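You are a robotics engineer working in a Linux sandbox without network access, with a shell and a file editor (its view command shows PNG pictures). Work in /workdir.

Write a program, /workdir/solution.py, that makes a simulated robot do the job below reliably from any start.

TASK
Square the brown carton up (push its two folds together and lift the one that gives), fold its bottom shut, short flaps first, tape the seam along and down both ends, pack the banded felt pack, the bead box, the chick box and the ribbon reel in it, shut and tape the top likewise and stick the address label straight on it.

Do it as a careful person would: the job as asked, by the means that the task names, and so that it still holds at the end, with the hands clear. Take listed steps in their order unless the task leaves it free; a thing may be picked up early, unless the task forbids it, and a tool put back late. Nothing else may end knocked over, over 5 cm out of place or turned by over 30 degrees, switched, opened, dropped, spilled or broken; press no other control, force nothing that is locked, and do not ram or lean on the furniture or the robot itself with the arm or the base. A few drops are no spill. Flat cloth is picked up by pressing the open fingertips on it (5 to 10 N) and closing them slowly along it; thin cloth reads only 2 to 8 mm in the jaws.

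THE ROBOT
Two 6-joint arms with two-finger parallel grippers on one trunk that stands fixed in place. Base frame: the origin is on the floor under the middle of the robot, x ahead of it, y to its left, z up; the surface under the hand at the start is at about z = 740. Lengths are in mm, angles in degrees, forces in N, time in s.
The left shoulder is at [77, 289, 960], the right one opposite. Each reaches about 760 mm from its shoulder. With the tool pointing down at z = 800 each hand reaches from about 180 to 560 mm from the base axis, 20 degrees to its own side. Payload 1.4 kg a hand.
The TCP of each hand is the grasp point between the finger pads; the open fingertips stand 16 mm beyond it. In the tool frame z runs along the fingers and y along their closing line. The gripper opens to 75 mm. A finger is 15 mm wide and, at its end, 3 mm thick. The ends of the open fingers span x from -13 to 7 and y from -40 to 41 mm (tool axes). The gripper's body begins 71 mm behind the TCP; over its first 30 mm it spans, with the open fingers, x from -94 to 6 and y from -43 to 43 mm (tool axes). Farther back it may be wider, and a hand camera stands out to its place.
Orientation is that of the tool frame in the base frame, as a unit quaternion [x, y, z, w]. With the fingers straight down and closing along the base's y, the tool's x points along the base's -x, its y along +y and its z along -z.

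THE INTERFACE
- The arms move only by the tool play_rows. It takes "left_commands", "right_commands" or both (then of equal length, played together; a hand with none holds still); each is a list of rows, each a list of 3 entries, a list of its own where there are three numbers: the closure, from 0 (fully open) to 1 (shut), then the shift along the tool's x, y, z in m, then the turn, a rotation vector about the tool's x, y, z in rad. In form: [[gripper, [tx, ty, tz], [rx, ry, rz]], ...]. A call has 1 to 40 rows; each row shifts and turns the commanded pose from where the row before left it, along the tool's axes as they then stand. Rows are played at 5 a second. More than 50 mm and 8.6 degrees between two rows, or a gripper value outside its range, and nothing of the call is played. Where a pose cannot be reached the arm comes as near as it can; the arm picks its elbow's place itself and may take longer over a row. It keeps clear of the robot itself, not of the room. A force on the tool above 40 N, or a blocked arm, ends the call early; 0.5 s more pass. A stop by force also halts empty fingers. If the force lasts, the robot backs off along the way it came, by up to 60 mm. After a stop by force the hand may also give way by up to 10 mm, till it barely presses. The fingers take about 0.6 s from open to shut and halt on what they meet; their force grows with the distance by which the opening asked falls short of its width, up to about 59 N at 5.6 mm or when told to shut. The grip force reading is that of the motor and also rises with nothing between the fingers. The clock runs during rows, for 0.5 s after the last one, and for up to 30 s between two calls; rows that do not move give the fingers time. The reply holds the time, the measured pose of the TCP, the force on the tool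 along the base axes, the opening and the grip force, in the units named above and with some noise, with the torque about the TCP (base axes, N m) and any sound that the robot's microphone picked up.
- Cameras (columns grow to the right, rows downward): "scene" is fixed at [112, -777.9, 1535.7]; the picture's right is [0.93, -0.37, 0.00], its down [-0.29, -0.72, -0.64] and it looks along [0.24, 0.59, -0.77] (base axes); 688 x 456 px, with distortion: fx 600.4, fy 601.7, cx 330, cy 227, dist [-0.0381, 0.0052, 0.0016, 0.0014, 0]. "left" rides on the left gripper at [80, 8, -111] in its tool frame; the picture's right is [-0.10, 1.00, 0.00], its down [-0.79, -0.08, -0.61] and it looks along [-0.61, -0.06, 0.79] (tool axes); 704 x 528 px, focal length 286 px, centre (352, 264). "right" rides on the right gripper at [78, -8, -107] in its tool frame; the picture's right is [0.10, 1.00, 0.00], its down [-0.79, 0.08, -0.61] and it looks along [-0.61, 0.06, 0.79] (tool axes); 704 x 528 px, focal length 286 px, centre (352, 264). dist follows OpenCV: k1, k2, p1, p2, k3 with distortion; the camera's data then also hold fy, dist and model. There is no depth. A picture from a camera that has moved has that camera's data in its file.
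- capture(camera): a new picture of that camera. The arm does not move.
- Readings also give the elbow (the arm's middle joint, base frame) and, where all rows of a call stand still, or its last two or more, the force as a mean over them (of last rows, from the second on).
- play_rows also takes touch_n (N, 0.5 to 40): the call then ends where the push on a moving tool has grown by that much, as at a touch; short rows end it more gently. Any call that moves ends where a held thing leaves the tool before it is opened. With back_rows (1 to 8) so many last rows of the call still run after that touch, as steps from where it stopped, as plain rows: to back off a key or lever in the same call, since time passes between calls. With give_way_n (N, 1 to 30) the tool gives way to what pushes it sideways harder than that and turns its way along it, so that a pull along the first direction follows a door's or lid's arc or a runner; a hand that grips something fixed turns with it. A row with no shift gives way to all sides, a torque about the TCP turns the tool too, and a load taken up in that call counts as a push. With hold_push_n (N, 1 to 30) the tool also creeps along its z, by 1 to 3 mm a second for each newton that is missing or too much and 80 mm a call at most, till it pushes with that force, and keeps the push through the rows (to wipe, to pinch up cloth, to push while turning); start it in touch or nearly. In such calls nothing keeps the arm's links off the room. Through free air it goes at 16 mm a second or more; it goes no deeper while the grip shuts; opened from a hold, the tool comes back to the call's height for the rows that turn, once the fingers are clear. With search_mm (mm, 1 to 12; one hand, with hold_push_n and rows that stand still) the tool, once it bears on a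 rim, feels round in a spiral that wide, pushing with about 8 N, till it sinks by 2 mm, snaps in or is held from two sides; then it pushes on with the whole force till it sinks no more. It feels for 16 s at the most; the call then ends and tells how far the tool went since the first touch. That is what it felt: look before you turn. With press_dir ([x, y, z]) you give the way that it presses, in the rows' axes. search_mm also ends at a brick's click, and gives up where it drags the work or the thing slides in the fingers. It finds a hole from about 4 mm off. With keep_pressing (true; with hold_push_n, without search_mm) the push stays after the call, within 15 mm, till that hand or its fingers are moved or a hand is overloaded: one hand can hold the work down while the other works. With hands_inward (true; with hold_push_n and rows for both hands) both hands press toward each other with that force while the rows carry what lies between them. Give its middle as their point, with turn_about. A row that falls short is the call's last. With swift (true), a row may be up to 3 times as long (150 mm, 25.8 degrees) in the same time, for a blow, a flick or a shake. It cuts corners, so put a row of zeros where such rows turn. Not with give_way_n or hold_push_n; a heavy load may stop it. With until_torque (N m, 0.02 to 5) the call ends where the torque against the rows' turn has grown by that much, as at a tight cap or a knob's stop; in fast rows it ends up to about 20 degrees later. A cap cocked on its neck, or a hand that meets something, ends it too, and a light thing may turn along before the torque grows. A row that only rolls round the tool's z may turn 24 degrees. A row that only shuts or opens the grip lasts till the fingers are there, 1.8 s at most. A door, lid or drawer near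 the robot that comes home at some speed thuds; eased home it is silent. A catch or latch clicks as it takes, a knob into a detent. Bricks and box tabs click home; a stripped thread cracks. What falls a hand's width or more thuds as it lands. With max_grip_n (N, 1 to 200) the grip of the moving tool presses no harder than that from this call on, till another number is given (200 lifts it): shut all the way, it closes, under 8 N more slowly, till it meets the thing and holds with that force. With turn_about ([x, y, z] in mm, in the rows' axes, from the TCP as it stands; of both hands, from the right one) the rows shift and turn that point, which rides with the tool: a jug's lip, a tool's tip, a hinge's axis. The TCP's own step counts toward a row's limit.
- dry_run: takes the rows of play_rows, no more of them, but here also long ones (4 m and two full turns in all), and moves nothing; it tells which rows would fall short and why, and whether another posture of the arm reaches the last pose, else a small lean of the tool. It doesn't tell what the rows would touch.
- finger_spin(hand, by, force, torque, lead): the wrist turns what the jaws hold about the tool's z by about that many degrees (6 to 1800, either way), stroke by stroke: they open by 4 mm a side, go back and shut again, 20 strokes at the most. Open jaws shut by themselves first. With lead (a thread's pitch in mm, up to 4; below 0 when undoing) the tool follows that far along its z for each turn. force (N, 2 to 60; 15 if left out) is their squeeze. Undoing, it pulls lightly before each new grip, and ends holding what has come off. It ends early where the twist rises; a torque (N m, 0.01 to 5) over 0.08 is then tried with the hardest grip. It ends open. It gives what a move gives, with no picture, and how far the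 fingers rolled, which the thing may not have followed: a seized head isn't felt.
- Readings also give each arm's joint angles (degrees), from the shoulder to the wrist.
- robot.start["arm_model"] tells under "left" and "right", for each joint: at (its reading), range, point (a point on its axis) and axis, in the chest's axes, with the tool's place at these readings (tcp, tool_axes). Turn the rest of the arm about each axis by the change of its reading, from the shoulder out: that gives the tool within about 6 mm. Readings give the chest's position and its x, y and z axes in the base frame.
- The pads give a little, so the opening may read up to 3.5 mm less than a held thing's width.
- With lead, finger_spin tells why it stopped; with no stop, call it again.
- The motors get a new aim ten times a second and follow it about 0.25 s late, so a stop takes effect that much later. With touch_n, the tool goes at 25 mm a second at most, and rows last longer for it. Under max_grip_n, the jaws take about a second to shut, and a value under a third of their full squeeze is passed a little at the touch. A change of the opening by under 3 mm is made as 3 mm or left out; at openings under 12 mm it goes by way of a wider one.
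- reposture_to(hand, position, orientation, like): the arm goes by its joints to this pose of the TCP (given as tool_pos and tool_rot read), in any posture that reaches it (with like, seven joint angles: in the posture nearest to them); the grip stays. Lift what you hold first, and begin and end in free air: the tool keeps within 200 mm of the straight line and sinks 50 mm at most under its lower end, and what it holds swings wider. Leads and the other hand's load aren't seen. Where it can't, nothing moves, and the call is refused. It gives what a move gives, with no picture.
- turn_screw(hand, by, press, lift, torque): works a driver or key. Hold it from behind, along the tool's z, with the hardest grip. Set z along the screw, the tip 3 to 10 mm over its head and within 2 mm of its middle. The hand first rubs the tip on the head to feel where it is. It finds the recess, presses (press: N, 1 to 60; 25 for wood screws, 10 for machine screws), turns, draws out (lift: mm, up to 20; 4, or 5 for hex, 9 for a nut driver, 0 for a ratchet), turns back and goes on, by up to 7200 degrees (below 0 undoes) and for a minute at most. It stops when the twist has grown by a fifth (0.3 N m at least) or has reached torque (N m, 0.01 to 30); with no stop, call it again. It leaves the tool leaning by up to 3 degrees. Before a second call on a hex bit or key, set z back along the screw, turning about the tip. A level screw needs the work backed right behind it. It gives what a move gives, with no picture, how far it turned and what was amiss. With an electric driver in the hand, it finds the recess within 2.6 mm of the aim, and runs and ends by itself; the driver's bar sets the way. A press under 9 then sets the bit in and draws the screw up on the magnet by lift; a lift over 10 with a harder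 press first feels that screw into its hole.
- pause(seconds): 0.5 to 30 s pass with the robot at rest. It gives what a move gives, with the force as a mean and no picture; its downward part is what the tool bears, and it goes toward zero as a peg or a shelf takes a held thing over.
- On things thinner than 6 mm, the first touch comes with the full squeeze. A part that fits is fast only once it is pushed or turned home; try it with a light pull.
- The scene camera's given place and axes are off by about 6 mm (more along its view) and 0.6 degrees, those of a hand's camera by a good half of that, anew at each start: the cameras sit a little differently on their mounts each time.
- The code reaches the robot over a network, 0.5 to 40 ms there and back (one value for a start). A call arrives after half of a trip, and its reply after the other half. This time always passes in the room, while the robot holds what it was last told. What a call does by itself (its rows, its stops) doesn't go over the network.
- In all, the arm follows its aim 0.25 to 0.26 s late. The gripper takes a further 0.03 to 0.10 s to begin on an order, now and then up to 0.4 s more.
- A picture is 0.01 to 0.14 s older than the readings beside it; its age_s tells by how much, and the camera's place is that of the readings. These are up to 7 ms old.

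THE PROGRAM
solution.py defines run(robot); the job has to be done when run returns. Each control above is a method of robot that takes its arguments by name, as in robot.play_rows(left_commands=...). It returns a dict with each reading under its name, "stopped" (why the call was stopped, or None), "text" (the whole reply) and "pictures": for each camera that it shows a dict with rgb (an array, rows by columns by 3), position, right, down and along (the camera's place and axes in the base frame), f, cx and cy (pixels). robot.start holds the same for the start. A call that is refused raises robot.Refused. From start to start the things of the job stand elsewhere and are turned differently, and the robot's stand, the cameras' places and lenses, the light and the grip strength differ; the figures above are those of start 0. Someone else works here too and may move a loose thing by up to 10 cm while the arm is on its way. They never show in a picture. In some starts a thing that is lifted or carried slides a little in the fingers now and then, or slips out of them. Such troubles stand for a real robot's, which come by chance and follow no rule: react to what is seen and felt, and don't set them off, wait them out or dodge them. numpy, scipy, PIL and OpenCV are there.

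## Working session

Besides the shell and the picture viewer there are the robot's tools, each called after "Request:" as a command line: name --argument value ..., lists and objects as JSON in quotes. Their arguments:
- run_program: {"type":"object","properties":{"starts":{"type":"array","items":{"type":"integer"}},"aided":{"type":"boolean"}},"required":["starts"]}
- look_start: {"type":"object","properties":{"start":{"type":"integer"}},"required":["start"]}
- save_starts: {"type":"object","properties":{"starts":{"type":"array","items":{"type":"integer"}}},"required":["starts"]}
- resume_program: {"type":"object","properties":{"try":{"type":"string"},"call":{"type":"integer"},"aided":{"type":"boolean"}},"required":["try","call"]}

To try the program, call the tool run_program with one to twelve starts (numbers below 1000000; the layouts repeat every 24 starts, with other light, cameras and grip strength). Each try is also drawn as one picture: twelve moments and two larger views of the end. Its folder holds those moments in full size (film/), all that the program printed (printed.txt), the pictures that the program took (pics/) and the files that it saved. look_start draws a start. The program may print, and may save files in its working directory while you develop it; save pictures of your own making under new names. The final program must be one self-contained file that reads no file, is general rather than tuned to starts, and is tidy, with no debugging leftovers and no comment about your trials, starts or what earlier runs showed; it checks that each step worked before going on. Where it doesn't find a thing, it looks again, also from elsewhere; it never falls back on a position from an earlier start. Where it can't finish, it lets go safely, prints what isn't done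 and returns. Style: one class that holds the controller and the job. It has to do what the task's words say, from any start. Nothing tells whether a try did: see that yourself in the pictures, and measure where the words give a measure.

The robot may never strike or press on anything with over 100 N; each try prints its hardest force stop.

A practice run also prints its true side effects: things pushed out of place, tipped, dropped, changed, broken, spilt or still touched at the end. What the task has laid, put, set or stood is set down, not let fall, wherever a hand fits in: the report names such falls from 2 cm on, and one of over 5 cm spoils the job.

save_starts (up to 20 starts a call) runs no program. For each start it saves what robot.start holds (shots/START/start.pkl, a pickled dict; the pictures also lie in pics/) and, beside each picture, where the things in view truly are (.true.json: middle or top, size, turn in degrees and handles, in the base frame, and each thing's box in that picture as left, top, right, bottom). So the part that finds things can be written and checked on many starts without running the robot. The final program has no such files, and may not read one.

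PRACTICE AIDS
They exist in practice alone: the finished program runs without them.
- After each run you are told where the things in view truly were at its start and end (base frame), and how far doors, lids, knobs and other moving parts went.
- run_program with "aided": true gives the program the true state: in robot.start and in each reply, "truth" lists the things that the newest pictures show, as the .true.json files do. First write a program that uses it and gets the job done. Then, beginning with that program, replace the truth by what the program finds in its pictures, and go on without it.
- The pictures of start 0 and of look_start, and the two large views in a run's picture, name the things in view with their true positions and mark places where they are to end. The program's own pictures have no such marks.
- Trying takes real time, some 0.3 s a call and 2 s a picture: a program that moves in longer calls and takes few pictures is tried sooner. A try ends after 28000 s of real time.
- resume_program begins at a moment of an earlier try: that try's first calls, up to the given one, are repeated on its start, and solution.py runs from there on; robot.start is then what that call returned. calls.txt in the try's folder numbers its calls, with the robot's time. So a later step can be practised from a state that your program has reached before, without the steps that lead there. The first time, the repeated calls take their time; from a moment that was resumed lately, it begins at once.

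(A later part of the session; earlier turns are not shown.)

```bash
cd /workdir; cat > solution.py <<'E'
import sys; sys.path.insert(0,'/workdir')
from x3 import *
@guarded
def run(robot):
    g=Dev(robot,None,at=(132,276,34)); g.attempt=1
    lane=g.new_lane(); c,B=lane['box']; lane['force']=vec(-5.5,0,2); lane['shift']=vec(-3,0,0); lane['heard']=['rip']
    def r(h,p=5,y=0):
        lane['shift'][1]=y; g.roll(lane,ON_WALL,h,-52,-X,p,feel=h<42); g.say(h,p,y,'at',f1(B.T@(g.pose('right',None,g.gun_in_hand[0])[0]-c)),f1(lane['force']),g.reading['heard'])
    r(22); r(30); r(37); r(43); r(47,3); r(41); r(34); r(27); r(20); r(14); r(7); r(-1)
    g.cut_tape(lane); g.lift_off('left',50*Z); g.park('left')
    I=[look(g,'left',c+B@vec(113,0,20),200,None,-Z-B[:,0]*.9,g.surroundings())['rgb'][...,::-1]]
    cv2.imwrite('i.png',np.hstack(I))
E
./fk.sh 2>&1 | tail -2
```

```text
287 546.0 7 5 0 at [82.5 20.8 32.7] [0.0 0.0 0.0] None
288 546.9 -1 5 0 at [82.5 20.9 24.4] [0.0 0.0 0.0] None
```

Request:
resume_program --try "132_start34" --call 276 --aided true

```text
start 34: the program ran to its end; ended at 542 s after 6 calls; force stops 0; side effects: post carton back bottom is still touched; post gun is still touched; picture: runs/134_start34/film.png
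truly, at the start (base frame, mm): brown carton middle [374.0, -277.0, 742.0], turned -98.0 degrees; banded felt pack middle [258.0, 103.0, 753.0], turned -178.0 degrees; brown carton inside top [333.0, -271.0, 818.0], turned -98.0 degrees; bead box middle [517.0, -132.0, 754.0], turned 26.0 degrees; chick box middle [393.0, -88.0, 757.0], turned -112.0 degrees; ribbon reel middle [366.0, 30.0, 752.0], turned -42.0 degrees; address label middle [488.0, 5.0, 815.0], turned -90.0 degrees; brown carton left wall middle [379.0, -242.0, 748.0], turned to 2.0 degrees (shut 90.0, open 0.0); brown carton left bottom flap middle [297.0, -231.0, 748.0], turned to 0.0 degrees (shut 90.0, open 0.0); brown carton front bottom flap middle [289.0, -265.0, 742.0], turned to 0.0 degrees (shut 90.0, open 0.0); brown carton left top flap middle [461.0, -253.0, 748.0], turned to 0.0 degrees (shut 90.0, open 0.0); brown carton back wall middle [354.0, -425.0, 751.0], turned to 178.0 degrees (shut 90.0, open 0.0); brown carton back bottom flap middle [269.0, -414.0, 751.0], turned to 0.0 degrees (shut 90.0, open 0.0); brown carton front top flap middle [460.0, -288.0, 742.0], turned to 0.0 degrees (shut 90.0, open 0.0); brown carton back top flap middle [440.0, -437.0, 751.0], turned to 0.0 degrees (shut 90.0, open 0.0); label feeder middle [514.0, 5.0, 777.0], turned -90.0 degrees
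truly, at the end (base frame, mm): brown carton middle [405.0, -229.0, 865.0], turned -22.0 degrees; banded felt pack middle [258.0, 103.0, 753.0], turned -178.0 degrees; brown carton inside top [433.0, -158.0, 907.0], turned -22.0 degrees; bead box middle [382.0, 136.0, 754.0], turned 89.0 degrees; chick box middle [485.0, 166.0, 757.0], turned -91.0 degrees; ribbon reel middle [261.0, -12.0, 752.0], turned -116.0 degrees; address label middle [488.0, 5.0, 815.0], turned -90.0 degrees; brown carton back bottom flap middle [449.0, -122.0, 912.0], turned to 90.4 degrees (shut 90.0, open 0.0); brown carton back wall middle [463.0, -87.0, 864.0], turned to 90.7 degrees (shut 90.0, open 0.0); red tape gun middle [266.0, -74.0, 1039.0], turned -40.0 degrees; brown carton left bottom flap middle [365.0, -131.0, 907.0], turned to 93.1 degrees (shut 90.0, open 0.0); brown carton front bottom flap middle [419.0, -193.0, 913.0], turned to 90.5 degrees (shut 90.0, open 0.0); brown carton right bottom flap middle [503.0, -185.0, 906.0], turned to 94.3 degrees (shut 90.0, open 0.0); brown carton left wall middle [330.0, -117.0, 865.0], turned to 89.3 degrees (shut 90.0, open 0.0); brown carton back top flap middle [462.0, -90.0, 778.0], turned to 3.6 degrees (shut 90.0, open 0.0); brown carton right wall middle [538.0, -200.0, 865.0], turned to 89.3 degrees (shut 90.0, open 0.0)
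truly, parts that move: brown carton left wall turns from 90 (shut) to 0 (open) degrees: 2 at the start, 2 to 89.3 on the way, 89.3 at the end; brown carton left bottom flap turns from 90 (shut) to 0 (open) degrees: 0 at the start, 0 to 93.5 on the way, 93.1 at the end; brown carton front bottom flap turns from 90 (shut) to 0 (open) degrees: 0 at the start, 0 to 90.5 on the way, 90.5 at the end; brown carton left top flap turns from 90 (shut) to 0 (open) degrees: 0 at the start, 0 to 0 on the way, 0 at the end; brown carton back wall turns from 90 (shut) to 0 (open) degrees: 178 at the start, 90.7 to 178 on the way, 90.7 at the end; brown carton back bottom flap turns from 90 (shut) to 0 (open) degrees: 0 at the start, 0 to 90.5 on the way, 90.4 at the end; brown carton front top flap turns from 90 (shut) to 0 (open) degrees: 0 at the start, 0 to 0 on the way, 0 at the end; brown carton back top flap turns from 90 (shut) to 0 (open) degrees: 0 at the start, 0 to 3.6 on the way, 3.6 at the end
```

```bash
cd /workdir; cat runs/134_start34/log.txt | tail -16
```

```text
277 537.0 22 5 0 at [119.3 -1.3 21.1] [-5.2 -0.0 2.1] None
278 537.9 30 5 0 at [119.1 -0.8 27.7] [-3.3 2.0 3.6] None
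279 538.8 37 5 0 at [112.0 3.5 39.8] [-3.6 2.7 3.9] None
280 539.8 43 5 0 at [100.3 9.7 45.2] [-3.8 2.5 3.9] None
281 540.9 47 3 0 at [91.6 14.9 59.8] [-1.0 2.6 2.9] None
FAIL Trouble('the tape gun ran off the seam') [('roll', 115), ('roll', 1917)]
```

```bash
cd /workdir; cat > solution.py <<'E'
import sys; sys.path.insert(0,'/workdir')
from x3 import *
@guarded
def run(robot):
    g=Dev(robot,None,at=(132,276,34)); g.attempt=1
    lane=g.new_lane(); c,B=lane['box']; a0=g.aim['right'].copy()
    def A_(y=0,z=14,t=-52,yaw=0,p=0): return g.gun_aim(c+B@vec(122,y,z),B@turn(Z,yaw)@rolling(t),B@vec(-p,0,0))
    def r(**k):
        g.play({'right':[a0+A_(**k)-A_()]},mm=6); p,R=g.pose('right',None,g.gun_in_hand[0]); G=B.T@R@g.gun_in_hand[1]
        g.say(k,'at',f1(B.T@(p-c)),'tau %.0f yaw %.0f'%(arctan(G[0,0],-G[2,0]),arctan(G[0,2],abs(G[1,2]))),f1(B.T@g.push('right',g.gun_in_hand[0])),g.reading['heard'])
    r(t=-60); r(t=-60,z=10); r(z=10); r(yaw=5,z=10); r(yaw=5,z=7); r(yaw=-5,z=7); r(yaw=-5,z=4); r(y=7,z=4); r(y=-8,z=4); r(z=20); r(z=32); r(z=42); r(z=25); r(z=10); r(z=-1)
    I=[]; lane['force']=vec(-4,0,2); lane['shift']=vec(-3,0,0); lane['heard']=['rip']
    g.cut_tape(lane); g.lift_off('left',50*Z); g.park('left')
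    I=[look(g,'left',c+B@vec(113,0,20),200,None,-Z-B[:,0]*.9,g.surroundings())['rgb'][...,::-1]]
    cv2.imwrite('i.png',np.hstack(I))
E
./fk.sh 2>&1 | tail -2
```

```text
290 550.7 {'z': 10} at [89.0 14.5 35.9] tau -58 yaw 5 [-0.3 -0.2 0.0] None
291 551.6 {'z': -1} at [89.0 14.5 24.7] tau -58 yaw 5 [-0.3 -0.2 -0.0] None
```

Request:
resume_program --try "132_start34" --call 276 --aided true

```text
start 34: the program ran to its end; ended at 568 s after 23 calls; force stops 0; side effects: post gun is still touched; picture: runs/135_start34/film.png
truly, at the start (base frame, mm): brown carton middle [374.0, -277.0, 742.0], turned -98.0 degrees; banded felt pack middle [258.0, 103.0, 753.0], turned -178.0 degrees; brown carton inside top [333.0, -271.0, 818.0], turned -98.0 degrees; bead box middle [517.0, -132.0, 754.0], turned 26.0 degrees; chick box middle [393.0, -88.0, 757.0], turned -112.0 degrees; ribbon reel middle [366.0, 30.0, 752.0], turned -42.0 degrees; address label middle [488.0, 5.0, 815.0], turned -90.0 degrees; brown carton left wall middle [379.0, -242.0, 748.0], turned to 2.0 degrees (shut 90.0, open 0.0); brown carton left bottom flap middle [297.0, -231.0, 748.0], turned to 0.0 degrees (shut 90.0, open 0.0); brown carton front bottom flap middle [289.0, -265.0, 742.0], turned to 0.0 degrees (shut 90.0, open 0.0); brown carton left top flap middle [461.0, -253.0, 748.0], turned to 0.0 degrees (shut 90.0, open 0.0); brown carton back wall middle [354.0, -425.0, 751.0], turned to 178.0 degrees (shut 90.0, open 0.0); brown carton back bottom flap middle [269.0, -414.0, 751.0], turned to 0.0 degrees (shut 90.0, open 0.0); brown carton front top flap middle [460.0, -288.0, 742.0], turned to 0.0 degrees (shut 90.0, open 0.0); brown carton back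 top flap middle [440.0, -437.0, 751.0], turned to 0.0 degrees (shut 90.0, open 0.0); label feeder middle [514.0, 5.0, 777.0], turned -90.0 degrees
truly, at the end (base frame, mm): brown carton middle [371.0, -215.0, 864.0], turned -30.0 degrees; banded felt pack middle [258.0, 103.0, 753.0], turned -178.0 degrees; brown carton inside top [409.0, -149.0, 906.0], turned -30.0 degrees; bead box middle [382.0, 136.0, 754.0], turned 89.0 degrees; chick box middle [485.0, 166.0, 757.0], turned -91.0 degrees; ribbon reel middle [261.0, -12.0, 752.0], turned -116.0 degrees; address label middle [488.0, 5.0, 815.0], turned -90.0 degrees; red tape gun middle [232.0, -32.0, 1042.0], turned -31.0 degrees; brown carton left wall middle [313.0, -94.0, 864.0], turned to 89.3 degrees (shut 90.0, open 0.0); brown carton left bottom flap middle [346.0, -113.0, 907.0], turned to 92.1 degrees (shut 90.0, open 0.0); brown carton back bottom flap middle [430.0, -116.0, 912.0], turned to 90.4 degrees (shut 90.0, open 0.0); brown carton back wall middle [449.0, -83.0, 864.0], turned to 90.7 degrees (shut 90.0, open 0.0); brown carton left top flap middle [313.0, -94.0, 782.0], turned to -0.0 degrees (shut 90.0, open 0.0); brown carton front bottom flap middle [390.0, -182.0, 912.0], turned to 90.4 degrees (shut 90.0, open 0.0); brown carton back top flap middle [448.0, -83.0, 778.0], turned to 1.1 degrees (shut 90.0, open 0.0); label feeder middle [514.0, 5.0, 777.0], turned -90.0 degrees
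truly, parts that move: brown carton left wall turns from 90 (shut) to 0 (open) degrees: 2 at the start, 2 to 89.3 on the way, 89.3 at the end; brown carton left bottom flap turns from 90 (shut) to 0 (open) degrees: 0 at the start, 0 to 93.5 on the way, 92.1 at the end; brown carton front bottom flap turns from 90 (shut) to 0 (open) degrees: 0 at the start, 0 to 90.5 on the way, 90.4 at the end; brown carton left top flap turns from 90 (shut) to 0 (open) degrees: 0 at the start, 0 to 0 on the way, -0 at the end; brown carton back wall turns from 90 (shut) to 0 (open) degrees: 178 at the start, 90.7 to 178 on the way, 90.7 at the end; brown carton back bottom flap turns from 90 (shut) to 0 (open) degrees: 0 at the start, 0 to 90.5 on the way, 90.4 at the end; brown carton front top flap turns from 90 (shut) to 0 (open) degrees: 0 at the start, 0 to 0.3 on the way, 0.3 at the end; brown carton back top flap turns from 90 (shut) to 0 (open) degrees: 0 at the start, 0 to 1.1 on the way, 1.1 at the end
```

```bash
cd /workdir; cat runs/135_start34/log.txt | tail -20
```

```text
277 537.4 {'t': -60} at [122.8 -1.5 11.3] tau -60 yaw -0 [-1.4 2.0 6.0] None
278 538.1 {'t': -60, 'z': 10} at [123.0 -2.2 8.9] tau -60 yaw -0 [-1.9 1.6 5.4] None
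279 539.6 {'z': 10} at [122.0 -1.2 7.7] tau -53 yaw -0 [-2.4 1.6 4.2] None
280 540.6 {'yaw': 5, 'z': 10} at [122.6 -0.8 7.9] tau -52 yaw -5 [-3.7 -0.1 3.5] None
281 541.3 {'yaw': 5, 'z': 7} at [122.8 -1.1 6.2] tau -52 yaw -5 [-4.2 -0.6 3.1] None
282 542.6 {'yaw': -5, 'z': 7} at [122.9 0.2 1.2] tau -53 yaw 3 [0.1 3.3 7.7] None
283 543.4 {'yaw': -5, 'z': 4} at [122.8 -0.2 0.5] tau -53 yaw 4 [-0.7 2.5 7.0] None
284 544.5 {'y': 7, 'z': 4} at [122.2 5.5 2.8] tau -52 yaw 0 [-2.7 1.0 4.8] rip
285 545.6 {'y': -8, 'z': 4} at [122.0 -3.8 -2.9] tau -52 yaw -0 [-3.4 -0.1 4.8] None
286 547.0 {'z': 20} at [121.7 0.8 11.9] tau -52 yaw -0 [-0.7 3.1 7.0] None
287 548.1 {'z': 32} at [121.4 2.5 22.2] tau -53 yaw -0 [-1.1 2.5 6.6] rip
288 549.0 {'z': 42} at [121.5 2.8 32.9] tau -52 yaw -0 [-1.7 1.7 6.0] None
289 550.1 {'z': 25} at [121.3 0.9 24.5] tau -53 yaw -0 [-3.4 -0.3 4.1] rip
290 551.3 {'z': 10} at [121.5 0.4 9.7] tau -53 yaw -0 [-3.5 -0.2 3.9] None
291 552.2 {'z': -1} at [121.5 0.2 -1.9] tau -53 yaw -0 [-3.0 0.4 4.3] None
  !! 293  {'heard': 'snap'}
```

```bash
cd /workdir; cat src/70_tape.py; cat solution.py
```

```text
    # ------------------------------------------------------------------ the tape gun

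    def gun_grip(self, place, heights):
        """Joint angles of the right arm for the taping grip on the lying gun, at these heights above it."""
        (origin, axes), (point, tool) = lying_gun(place), TAPING_GRIP
        return self.solve("right", origin + apply(axes, point) + times(heights, Z), axes @ tool)

    def grasp_gun(self, planner):
        """Take hold of the handle at the second knot of a way, and tell the way."""
        way = self.approach("gun", lambda: {"right": planner(self.places["gun"])})["right"]
        self.settle("right", way["q"][1])
        if self.attempt < 3 and not self.stays("gun", "right", way["q"][1]) or not 17 < self.jaws("right", 0) < 29:
            self.release_gun(way["q"][:1])
            raise Trouble("the fingers missed the tape gun's handle")
        return way

    def release_gun(self, way_out):
        self.let_go("right", 48)
        self.play({"right": way_out + self.sag["right"]}, mm=20)

    def plan_slide(self, start, goal):
        """A way on which the hand takes the lying gun by its handle and slides it, about its roll, to a place."""
        along, pitch, roll, side = combinations((-180, -210, -235, -265), range(-40, 41, 10), (-24, -12, 0, 12, 24), (1, -1))
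        tool = turn(X, roll) @ frame(times(sin(pitch), X) - times(cos(pitch), Z), times(side, X))
        dislike = np.abs(along + 235) / 60 + np.abs(pitch) / 30 + np.abs(roll) / 3
        others, knots, crowding = self.within_reach("gun", "table"), [], 0
        for share, height, lifted in [(0, 70, 0), (0, 0, 0), *[(share, 6, 1) for share in np.linspace(0, 1, 6)], (1, 0, 0), (1, 70, 0)]:
            origin, axes = gun = lying_gun(between(start, goal, share, ROLL))
            crowding += np.maximum(GUN_BALLS[:, 3] + 10 - block_gaps(origin + GUN_BALLS[:, :3] @ axes.T, others), 0).max()
            knots.append(dict(place=origin + apply(axes, times(along, X) + 32 * Y) + times(height - 2 + lifted * np.abs(roll), Z),
                              axes=axes @ tool, dislike=dislike, blocks=others + [self.blocks["table"], *gun_blocks(gun).values()][:-1]))
        way = self.plan("right", knots, 0 * Z, 48, PARKED, rigid=True, touching=True)
        return way and {**way, "cost": way["cost"] + 2 * crowding, "goal": goal}

    def slide_gun(self, goal):
        """Slide the gun to a place, or as far toward it as the wrist can follow."""

        def planner(start):
            swing, ways = (goal[2] - start[2] + 180) % 360 - 180, []
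            for swing in (swing, swing - 360 * np.sign(swing))[:1 + (abs(swing) > 90)]:
                for share in (1, 0.6, 0.3):
                    way = self.plan_slide(start, between(start, vec(*goal[:2], start[2] + swing), share, ROLL))
                    ways += [(way["cost"] + (1 - share) * (200 + abs(swing)) + abs(swing) / 4, way)] if way else []
            return min(ways, key=lambda entry: entry[0])[1] if ways else None

        if not planner(self.places["gun"]):
            return self.draw_clear("gun", planner)
        way = self.grasp_gun(planner)
        self.follow({"right": way}, range(2, 9), mm=12, deg=4)
        self.note("gun", way["goal"])
        self.release_gun(way["q"][9:])
        if not self.glance("gun", ["right"]):
            self.locate("gun")

    def gun_lies_at(self, goal, mm=20, deg=9):
        first, last = (gun[0] + gun[1] @ ROLL for gun in map(lying_gun, (self.places["gun"], goal)))
        return np.linalg.norm(last - first) < mm and cos(goal[2] - self.places["gun"][2]) > cos(deg)

    def plan_take(self, place):
        """A way to the taping grip, which has the camera toward the gun's nose, and up with the gun."""
        q = self.gun_grip(place, [70, 0, 40, 90])
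        room = min(margin(q).min(), self.clearance("right", q, self.surroundings("gun", "table")).min())
        return dict(q=q, opening=48, room=room) if room > 3 else None

    def handy_place(self):
        """A place near the one at which the gun was found, and from which the hand can take it for taping."""
        start = self.gun_home

        def moved(step):
            return start + step - np.pad(((turn(Z, start[2] + step[2]) - turn(Z, start[2])) @ ROLL)[:2], (0, 1))

        def room(step):
            aside = 0.1 if self.ashore(patch(moved(step), -150, -50, 110)) > 10 else -0.3
            return min((self.plan_take(moved(step)) or {"room": -20})["room"], 18) - np.abs(step) @ vec(0.04, -aside, 0.02)

        return moved(max(np.column_stack(combinations((0, -40, -80), (0, -20), range(-20, 91, 5))), key=room))

    def gun_is_handy(self):
        way = self.plan_take(self.places["gun"])
        return bool(way) and self.gun_lies_at(self.handy_place(), *((40, 20) if way["room"] > 9 else ()))

    def ready_gun(self):
        self.slide_gun(self.handy_place())

    def take_gun(self):
        self.achieve("turn the tape gun to the hand", self.ready_gun, self.gun_is_handy)
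        way = self.grasp_gun(self.plan_take)
        gun = lying_gun(self.places["gun"])
        position, tool = self.pose("right")
        point, axes = TAPING_GRIP
        held = tool.T @ gun[1]
        held = frame(held[:, 2] - Y * held[1, 2], held[:, 0] - Y * held[1, 0])
        self.gun_in_hand = -held @ (gun[1].T @ (position - gun[0]) * vec(1, 0, 1) + point * Y), held
        self.hold("right", "gun", load=np.column_stack([self.gun_in_hand[0] + GUN_BALLS[:, :3] @ held.T, GUN_BALLS[:, 3]]))
        self.gun_sight = self.view("right").mask("gun")
        self.play({"right": way["q"][2:] + self.sag["right"]}, mm=12)
        self.check_gun()

    def check_gun(self):
        """The hand's camera has to show the gun as it did when the jaws had shut on it, but for what a glare may hide."""
        sight = self.view("right").mask("gun")
        less, more = sorted((sight.sum(), self.gun_sight.sum()))
        if (sight & self.gun_sight).sum() < max(0.85 * less, 0.5 * more):
            raise Trouble("the tape gun has slid in the fingers")

    def gun_aim(self, origin, axes, force=0 * Z, weight=GUN_WEIGHT):
        """The aim at which the held gun's roller stands at a place and pushes with a force."""
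        point, held = self.gun_in_hand
        q = self.solve("right", origin, axes @ held.T, point)
        return self.loaded("right", q, force, point) + self.loaded("right", q, weight * Z, point + held @ GUN_MASS) - q

    def lay_gun(self):
        self.places["gun"] = self.handy_place()
        origin, axes = lying_gun(self.places["gun"])
        self.travel({"right": self.gun_aim(origin + 60 * Z, axes)})
        self.play({"right": [self.gun_aim(origin + 8 * Z, axes), self.gun_aim(origin, axes, weight=0)]}, mm=8)
        self.release_gun(self.gun_grip(self.places["gun"], [30, 70]))

    # ------------------------------------------------------------------ taping

    def roll(self, lane, along, height, tilt, into=None, push=0.0, feel=True, mm=6.0):
        """One step of the roller in the plane of the seam: it pushes into a face and keeps its place otherwise.

        The lane holds the carton's pose, the force found so far, how far off its faces were felt and the tape's
        sounds. Tells by how much the roller missed its place.
        """
        centre, axes = lane["box"]
        point = self.gun_in_hand[0]
        place, force = vec(along, 0, height) + lane["shift"], lane["force"]
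        if into is not None:
            place, force = place + GUN_GIVE * into * push, force + into * (push - force @ into)
        aim, holding = [self.gun_aim(centre + axes @ place, axes @ rolling(tilt), axes @ force)], [self.aim["left"]]
        if not (self.play({"right": aim}, mm=mm) or self.play({"right": aim, "left": holding}, mm=mm)):
            raise Trouble("the tape gun was stopped")
        lane["heard"] += re.findall("rip|snap", str(self.reading["heard"]))
        miss = place - axes.T @ (self.pose("right", point=point)[0] - centre)
        if np.linalg.norm(miss / vec(50, 25, 60)) > 1:
            raise Trouble("the tape gun ran off the seam")
        motion = self.jacobian("right", self.angles("right"), point) @ axes
        lane["force"] = force + np.clip(0.8 * np.linalg.solve(1000 * motion.T @ (motion / STIFFNESS[:, None]), miss), -2, 2)
        if into is not None and feel:
            lane["shift"] = np.clip(lane["shift"] - into * (miss @ into), -12, 12)
        return miss

    def roller_angles(self, lane, along, height, tilt):
        centre, axes = lane["box"]
        return self.gun_aim(centre + axes @ vec(along, 0, height), axes @ rolling(tilt), weight=0)

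    def new_lane(self):
        centre, axes = self.box
        return dict(box=(centre, axes * vec(-1, -1, 1)), force=0 * Z, shift=0 * Z, heard=[])

    def hold_flaps(self):
        """The left hand's open fingertips catch both long flaps, shut them near their edges and hold the carton down."""

        def planner():
            blocks = self.surroundings("carton") + [whole_carton(self.box, (FLAP, 0))]
            knots = [hold_knot(self.box, *step, blocks) for step in ((75, 0), (45, 0), (25, 6), (10, 11), (0, 16))]
            beside = self.roller_angles(self.new_lane(), -98, ON_TOP, -5)
            return {"left": self.plan("left", knots, TIP, STROKE, beside, rigid=True, touching=True)}

        ways = self.approach("carton", planner)
        self.track(ways, [3, 4], self.track(ways, [1, 2], gain=0.5, most=20), gain=0.5, most=20, opening=46)
        self.expect(self.box, SHUT, self.bends[5:])

    def plan_hold(self, lane):
        """A way on which the left hand's shut fingertips hold the carton down on its tape, out of the gun's way."""
        centre, axes = self.box
        blocks = self.surroundings("carton") + [whole_carton(self.box, (FLAP, 0))]
        beside = [self.roller_angles(lane, *step) for step in ((90, ON_TOP, -52), (ON_WALL, -3, -52), (ON_WALL, -3, -25))]
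        tools, ways = ATTITUDES[ATTITUDES[:, 2, 2] < -cos(45)], []
        for along, across in ((0, 10), (25, 10), (0, 35), (25, 35), (-20, 35), (0, 55)):
            spot = centre + axes @ vec(along, across, HALF_HEIGHT + CARD / 2)
            knots = [press_knot(spot + height * Z, Z, force, blocks, tools) for height, force in ((40, 0), (3, 0), (0, 15))]
            ways.append(self.plan("left", knots, TIP, 0, dict(q=beside, opening=22), rigid=True, touching=True))
        return min(filter(None, ways), key=lambda way: way["cost"], default=None)

    def lane_room(self, lane):
        """How far the right arm stays from the ends of its joints and from the robot's beam while it tapes."""
        q = np.array([self.roller_angles(lane, *step) for step in (
            (-152, -2, -3), (-ON_WALL, ON_TOP, -3), (5, ON_TOP, -32), (90, ON_TOP, -52), (ON_WALL, ON_TOP, -52), (ON_WALL, -3, -52),
            (ON_WALL, -3, -25), (ON_WALL + 40, 40, -40))])
        return min(margin(q).min(), self.clearance("right", q, [self.blocks["beam"]]).min() + 5)

    def tape_up(self, lane):
        """Stick the tape on the right end wall, roll up it and set the roller on the seam, from above if a flap is in the way."""
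        centre, axes = lane["box"]
        self.travel({"right": self.gun_aim(centre + axes @ vec(-152, 0, -2), axes @ rolling(-3))})
        for along in (-145, -134):
            self.roll(lane, along, -3, -3)
        self.check_gun()
        for push in (3, 4.5, 6, 7, 8):
            if push <= 6 or not lane["heard"]:
                self.roll(lane, -ON_WALL, -3, -3, X, push)
        for height, push in ((12, 5.5), (30, 5), (43, 4.5), (48, 2)):
            self.roll(lane, -ON_WALL, height, -3, X, push, feel=height < 40)
        if lane["heard"][-1:] != ["rip"]:
            raise Trouble("the tape didn't take on the end wall")
        lane["heard"] = ["rip"]
        self.roll(lane, -ON_WALL - 1, 58, -3, X, 1, feel=False)
        for steps in (((-118, 1), (-107, 1), (-103, 0)), ((-112, 0), (-114, 10), (-112, 20), (-104, 24), (-94, 22), (-92, 8))):
            for along, over in steps:
                self.roll(lane, along, ON_TOP + over, -3)
            for along, push in ((-101, 1), (-97, 4), (-89, 7), (-78, 9)):
                miss = self.roll(lane, max(along, steps[-1][0]), ON_TOP, -3, -Z, push)
            if miss[0] < 20:
                return
            lane.update(force=2 * Z, shift=lane["shift"] * X)
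        raise Trouble("the roller doesn't get on to the seam")

    def tape_along(self, lane):
        """Roll along the seam. No tape is laid while the roller's middle runs in the gap, so a silent roller edges aside."""
        for along, tilt in ((-55, -12), (-25, -22), (5, -32), (35, -42), (65, -50), (90, -52)):
            sounds = len(lane["heard"])
            self.roll(lane, along, ON_TOP, tilt, -Z, 8, mm=8)
            if len(lane["heard"]) == sounds:
                lane["shift"][1] = -2 if lane["shift"][1] > 0 else 4
                self.roll(lane, along + 6, ON_TOP, tilt, -Z, 8)

    def tape_down(self, lane):
        """Roll over the left edge and down the end wall; tells whether the tape came all this way in one piece."""
        for along, push, ease in ((98, 7, 1), (104, 4, 0.8), (117, 1, 0.6), (119, 1, 1), (121, 1, 1), (123, 1, 1), (125, 1, 1)):
            lane["force"][0] *= ease
            miss = self.roll(lane, along, ON_TOP, -52, -Z, push, feel=False)
            if miss[2] > 6 or along - miss[0] > 113:
                break
        lane["force"][2], lane["shift"][2] = 0, min(lane["shift"][2], 0)
        self.roll(lane, ON_WALL + 2, 50, -52, -X, 0, feel=False)
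        for push in (2, 1, 0, 0):
            if self.roll(lane, ON_WALL, 44, -52, -X, push, feel=False)[2] > -7:
                break
        for height, push in ((41, 5), (27, 5.5), (14, 5.5)):
            self.roll(lane, ON_WALL, height, -52, -X, push)
        whole = "snap" not in lane["heard"]
        self.roll(lane, ON_WALL, -1, -52, -X, 5.5)
        return whole

    def cut_tape(self, lane):
        """Tip the blade into the tape till it snaps, and back off."""
        for push in (3.5, 1):
            for height, tilt in ((-1, -44), (-2, -37), (-3, -31), (-3, -25), (0, -18), (2, -12)):
                if lane["heard"][-1] == "rip":
                    self.roll(lane, ON_WALL, height, tilt, -X, push, feel=False)
            self.roll(lane, ON_WALL + 5, 0, -40, -X, 0, feel=False)
            if lane["heard"][-1] == "snap":
                return self.roll(lane, ON_WALL + 40, 40, -40, mm=12)
        raise Trouble("the tape wasn't cut")

    def tape(self):
        """With the gun in hand, tape up the right end wall, along the seam and down the left end wall, and cut."""
        lane = self.new_lane()
        holding = {"left": self.plan_hold(lane)}
        if not holding["left"] or self.lane_room(lane) < 2:
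            raise NoWay("the hands find no way along the seam")
        self.hold_flaps()
        self.tape_up(lane)
        self.lift_off("left", 60 * Z - 50 * self.box[1][:, 0])
        self.park("left")
        self.tape_along(lane)
        self.arrive(holding)
        self.follow(holding, [1, 2])
        whole = self.tape_down(lane)
        self.cut_tape(lane)
        self.lift_off("left", 50 * Z)
        self.park("left")
        if not whole:
            raise Trouble("the tape broke on the seam")

    def seal(self):
        """Tape the seam, lay the gun down and see whether the tape covers the seam all along."""
        self.bring(self.work, WORK_AZIMUTH)
        self.achieve("take the tape gun", self.take_gun)
        self.tape()
        self.lay_gun()
        colours = self.on_top(self.locate("carton"))
        taped = (np.abs(colours - np.nanmedian(colours)) > 0.08).any(0)
        if min(self.bends[3:5]) < 72 or taped[:, 33:42].mean() < 0.85:
            raise Trouble("the tape doesn't hold the seam")
import sys; sys.path.insert(0,'/workdir')
from x3 import *
@guarded
def run(robot):
    g=Dev(robot,None,at=(132,276,34)); g.attempt=1
    lane=g.new_lane(); c,B=lane['box']; a0=g.aim['right'].copy()
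    def A_(y=0,z=14,t=-52,yaw=0,p=0): return g.gun_aim(c+B@vec(122,y,z),B@turn(Z,yaw)@rolling(t),B@vec(-p,0,0))
    def r(**k):
        g.play({'right':[a0+A_(**k)-A_()]},mm=6); p,R=g.pose('right',None,g.gun_in_hand[0]); G=B.T@R@g.gun_in_hand[1]
        g.say(k,'at',f1(B.T@(p-c)),'tau %.0f yaw %.0f'%(arctan(G[0,0],-G[2,0]),arctan(G[0,2],abs(G[1,2]))),f1(B.T@g.push('right',g.gun_in_hand[0])),g.reading['heard'])
    r(t=-60); r(t=-60,z=10); r(z=10); r(yaw=5,z=10); r(yaw=5,z=7); r(yaw=-5,z=7); r(yaw=-5,z=4); r(y=7,z=4); r(y=-8,z=4); r(z=20); r(z=32); r(z=42); r(z=25); r(z=10); r(z=-1)
    I=[]; lane['force']=vec(-4,0,2); lane['shift']=vec(-3,0,0); lane['heard']=['rip']
    g.cut_tape(lane); g.lift_off('left',50*Z); g.park('left')
    I=[look(g,'left',c+B@vec(113,0,20),200,None,-Z-B[:,0]*.9,g.surroundings())['rgb'][...,::-1]]
    cv2.imwrite('i.png',np.hstack(I))
```

```bash
cd /workdir; cat src/90_job.py; cat x3.py; cat drv_all.py; cat rs.sh
```

```text
    # ------------------------------------------------------------------ the job

    def look_round(self):
        """Find all things; what stands behind them is kept clear of as a whole."""
        self.blocks.update(things=(vec(500, 0, TABLE + 40), np.eye(3), vec(450, 900, 45)),
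                           back=(vec(800, -250, 885), np.eye(3), vec(190, 330, 145)))
        missing = [name for name, score in self.survey(self.tour(5 * self.attempt)).items() if score < FAIR_MATCH - 0.1]
        if missing:
            self.forget(*TURNS, "carton")
            self.places = {}
            raise Trouble(f"the {missing[0]} can't be found")
        self.forget("things")
        self.gun_home = self.places["gun"]
        self.blocks["back"] = vec(self.places["feeder"][0] + 300, -100, 885), np.eye(3), vec(200, 500, 145)

    def put_down(self, hand):
        """Set down what a hand holds."""
        name, _ = self.held[hand]
        if name == "gun":
            self.lay_gun()
        elif name in GOODS:
            self.set_down(hand, self.free_places(name, [], self.places[name]))

    def recover(self):
        """After trouble: ease the arms, let go of the carton, draw back, put down what is held and look at the carton."""
        self.play({hand: [self.rest(hand, self.angles(hand))] for hand in SIDE})
        for hand in SIDE:
            if self.held[hand] and self.held[hand][0] == "flap":
                self.let_go(hand, 40)
            self.draw_back(hand)
        self.set_commands()
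        for hand in SIDE:
            if self.held[hand]:
                with suppress(Trouble):
                    self.put_down(hand)
        while self.lost:
            with suppress(Trouble):
                self.locate(self.lost.pop())
        if self.places:
            self.locate("carton" if self.box else "flat carton")

    def achieve(self, what, step, reached=None):
        """Do a step till it has reached its end; without a test for that, till it goes through."""
        last = None
        for attempt in range(ATTEMPTS):
            if reached and reached():
                return
            self.attempt, self.cramped, last = attempt, isinstance(last, NoWay), None
            try:
                step()
                if not reached:
                    return
            except Trouble as trouble:
                print(f"Trouble while trying to {what}: {trouble}.")
                last = trouble
                self.recover()
        if not (reached and reached()):
            raise Stuck(f"{ATTEMPTS} attempts to {what} have failed")

    def stands(self):
        return abs(self.box[1][2, 2]) > 0.7

    def steps(self):
        """The job: for each step its words, its action and, unless it checks itself, a test for its end."""

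        def shut(end):
            return [(f"fold the {end}'s short flaps", self.fold_short, lambda: min(self.bends[1:3]) > 22),
                    (f"crease the {end}'s short flaps", self.crease_short, None),
                    (f"fold the {end}'s long flaps", self.fold_long, lambda: min(self.bends[3:5]) > 36),
                    (f"tape the {end}", self.seal, None)]

        return [("find the things", self.look_round, None),
                ("turn the tape gun to the hand", self.ready_gun, self.gun_is_handy),
                ("square the carton up", self.square, lambda: self.box is not None),
                ("stand it bottom up", self.stand_bottom_up, self.stands),
                *shut("bottom"),
                ("lay the carton down", self.lay_down, lambda: not self.stands()),
                ("stand it top up", self.stand_top_up, self.stands),
                *[(f"pack the {name}", lambda name=name: self.pack(name), None) for name in STOWAGE],
                ("choose a place for the packed carton", lambda: self.choose_work(TOP_WORK), None),
                *shut("top"),
                ("put the tape gun back", lambda: self.slide_gun(self.gun_home), lambda: self.gun_lies_at(self.gun_home)),
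                ("stick the label on", self.label, None),
                ("take the hands away", lambda: self.park(*SIDE), None)]

    def work_through(self):
        """Do the job; where it can't be finished, let go safely and tell what is left."""
        steps = self.steps()
        try:
            while steps:
                self.achieve(*steps[0])
                steps.pop(0)
            print("The carton is packed, taped and labelled.")
        except (Trouble, Stuck, self.robot.Refused) as trouble:
            print(f"Giving up: {trouble}. Not done: {'; '.join(step[0] for step in steps)}.")
            for last_step in (self.recover, lambda: self.park(*SIDE)):
                with suppress(Trouble, self.robot.Refused):
                    last_step()


def run(robot):
    Packer(robot).work_through()
from dev import *
def rep(g,W):
    for h,w in W.items():
        R=g.pose(h,w['q'])[1]; print('  ',h,'cost %.1f'%w['cost'],'margin %.0f'%margin(w['aims']).min(),'z',f2(R[0,:,2]),f2(R[-1,:,2]),'x',f2(R[0,:,0]),f2(R[-1,:,0]),'steps',f0(angle_between(R[1:],R[:-1])))
def errs(g,W,k): return ' '.join(f0(g.pose(h,None,TIP)[0]-g.pose(h,W[h]['q'][k],TIP)[0])+f1(g.push(h,TIP)) for h in W)
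def stand(x,y,az,z=864): return A(x,y,z),frame(Z,-heading(az))
def carry(g,start,goal,roll,ends,fine=True):
    t=time.time(); W=g.plan_carry(start,goal,roll,ends); rep(g,W); print('plan %.1f s'%(time.time()-t))
    g.arrive(W,g.surroundings()+[whole_carton(start,ends)]); n=len(W['left']['q'])
    for ks in ([[1,2]]+[[k] for k in range(3,n-2)]+[[n-2,n-1]] if fine else [list(range(1,n))]):
        g.follow(W,ks,mm=10,deg=3.5); c,B=g.true_box(); print(*[f0(B.T@(g.pose(h,None,TIP)[0]-c)) for h in SIDE],errs(g,W,ks[-1]),end=''); g.show()
def why(g,hand,knots,point,opening,beside=None,touching=False,rigid=False):
    "which knots have no pose, and the best margins"
    able=True
    for i,k in enumerate(knots):
        q=g.solve(hand,k['place'],k['axes'],point).reshape(-1,6); room=np.minimum(margin(q),margin(g.loaded(hand,q,k.get('force',0*Z),point))); room=np.where(np.isfinite(k.get('dislike',0)+room),room,-99)
        ok=room>1.5; gap=np.full(len(q),-99.); ag=gap.copy()
        if ok.any():
            gap[ok]=g.clearance(hand,q[ok],k['blocks'],opening,touching)
            if beside is not None: ag[ok]=g.arms_gap(hand,q[ok],beside['q'][i] if isinstance(beside,dict) else beside,opening)
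        fin=(gap>0)&((ag>ARMS_APART) if beside is not None else True); able=able&fin if rigid else fin
        print('   knot',i,'reach',ok.sum(),'free',(gap>0).sum(),'apart',fin.sum(),'rigid',able.sum(),'margin %.0f gap %.0f arms %.0f'%(room.max(),gap.max(),ag[gap>0].max() if (gap>0).any() else -99),f0(q[room.argmax()]))
def explain(g):
    "make plan print why it fails"
    old=g.plan
    def plan(hand,knots,point,opening,beside=None,rigid=False,touching=False):
        w=old(hand,knots,point,opening,beside,rigid,touching)
        if w is None: print(' no way',hand); why(g,hand,knots,point,opening,beside,touching,rigid)
        return w
    g.plan=plan
def fold(g,box,names,steps,others,mock=False,fine=True,watch=30,w=30,along={},back=True):
    "steps: (deg, r, force, rise)"
    K={h:[hook_knot(box,names[h],d,r,f,g.surroundings()+open_carton(box,others),w,along.get(h,0),up) for d,r,f,up in steps] for h in names}
    t=time.time(); W=g.plan_both('fold',{h:dict(knots=K[h],point=TIP,opening=w,touching=True) for h in SIDE}) if len(names)==2 else {h:g.plan_one(h,'fold',K[h],TIP,w,touching=True) for h in names}
    W={h:W[h] for h in SIDE if h in W}; rep(g,W); print('plan %.1f s'%(time.time()-t))
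    g.arrive(W,g.surroundings()+open_carton(box,{**{n:0 for n in FLAPS},**others})); n=len(steps)
    for ks in ([[k] for k in range(1,n)] if fine else [list(range(1,n))]):
        g.follow(W,ks); k=ks[-1]; print(steps[k][0],errs(g,W,k),end=''); c,B=g.show()
        if not mock and (np.linalg.norm(c-box[0])>watch or abs(B[:,0]@box[1][:,1])>.25): return False
    return True
SHORT={'left':'left','right':'right'}; LONG={'left':'far','right':'near'}
def press(g,box,names,steps,others,mock=False,watch=30,w=0):
    "steps: (deg, r, force)"
    K={h:[fold_knot(box,names[h],d,r,f,.25,g.surroundings()+open_carton(box,{**others,**{n:max(d,0) for n in names.values()}})) for d,r,f in steps] for h in names}
    t=time.time(); W=g.plan_both('fold',{h:dict(knots=K[h],point=TIP,opening=w,touching=True) for h in SIDE})
    W={h:W[h] for h in SIDE if h in W}; rep(g,W); print('plan %.1f s'%(time.time()-t))
    g.arrive(W,g.surroundings()+open_carton(box,{**{n:0 for n in FLAPS},**others})); n=len(steps)
    for k in g.track(W,range(1,n)):
        print(steps[k][0],errs(g,W,k),end=''); c,B=g.show()
        if not mock and (np.linalg.norm(c-box[0])>watch or abs(B[:,0]@box[1][:,1])>.25): return None
    return W
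def look(g,hand,target,dist=260,name=None,dirs=None,blocks=None):
    cam=A(80,0,-111); view=apply(ATTITUDES,unit(A(-.12,0,1)))
    w=g.plan_one(hand,'look',[dict(place=target-dist*view,axes=ATTITUDES,blocks=blocks or g.surroundings(),dislike=0 if dirs is None else 30*(1-view@unit(dirs)))],cam,g.opening[hand])
    g.travel({hand:w['q'][0]},blocks=blocks); return g.snap(hand,name)
def cross(b): return upright(b[0],b[1][:,[1,0,2]])
def lie(g,name=None,crosswise=False):
    "truth of a lying carton in lying() axes"
    c,B=g.show(name); z=B[:,2]*np.sign(B[0,2]); y=B[:,0 if crosswise else 1]; y=-y*np.sign(y[2]); return c,np.column_stack([np.cross(y,z),y,z])
def loud(g):
    old=g.arrive
    def arrive(W,*a):
        if all('cost' in w for w in W.values()): rep(g,W)
        old(W,*a)
    g.arrive=arrive
def inspect(g,name='i'):
    "dev: pictures of both ends and the top of the carton"
    c,B=g.box; x=B[:,0]; I=[]
    for i,(hand,t,d,dist) in enumerate((('right',c+x*113,-x-.75*Z,210),('left',c-x*113,x-.9*Z,200),('left',c+48*Z,-Z-.1*Y,230))):
        try:
            g.park(OTHER[hand]); I.append(look(g,hand,t,dist,name+str(i),d)['rgb'][...,::-1])
        except Trouble as e: print('inspect',e)
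    if INRUN and I: cv2.imwrite(name+'.png',np.hstack(I))
def log_roll(g,hook=None):
    old=g.roll
    def roll(lane,along,height,tilt,*a,**k):
        if hook: hook(old,lane,along,height,tilt,a,k)
        m=old(lane,along,height,tilt,*a,**k); c,B=lane['box']; p=g.pose('right',None,g.gun_in_hand[0])[0]
        g.say('%4d %3d %3d'%(along,height,tilt),'at',f1(B.T@(p-c)),'F',f1(lane['force']),'sh',f0(lane['shift']),g.reading['heard']); return m
    g.roll=roll
import sys; sys.path.insert(0,'/workdir')
from x3 import *
@guarded
def run(robot):
    g=Dev(robot,None,at=1) if robot else Blind(1); go(g,0,21); inspect(g); go(g,21)
#!/bin/bash
# rs.sh RUN : short report
for d in /workdir/runs/$1_start*; do echo "--- ${d##*_}: $(grep '== step' $d/log.txt | tail -1 | cut -c1-50)"
grep -E 'survey|Trouble|FAIL|!!|label true|askew|False' $d/log.txt | grep -vE "heard': '[a-z, ]*'}|[0-9]  .'stops so far" | sed -E 's/; the commanded.*//; s/Trouble while trying to //; s/(survey).*/\1&/; s/survey(survey.*)/\1/' | awk '/survey/{gsub(/ \[[^]]*\]/,"")}1' | cut -c1-190 | uniq -c | sed 's/^ *1 //' | head -${2:-14}; done
```

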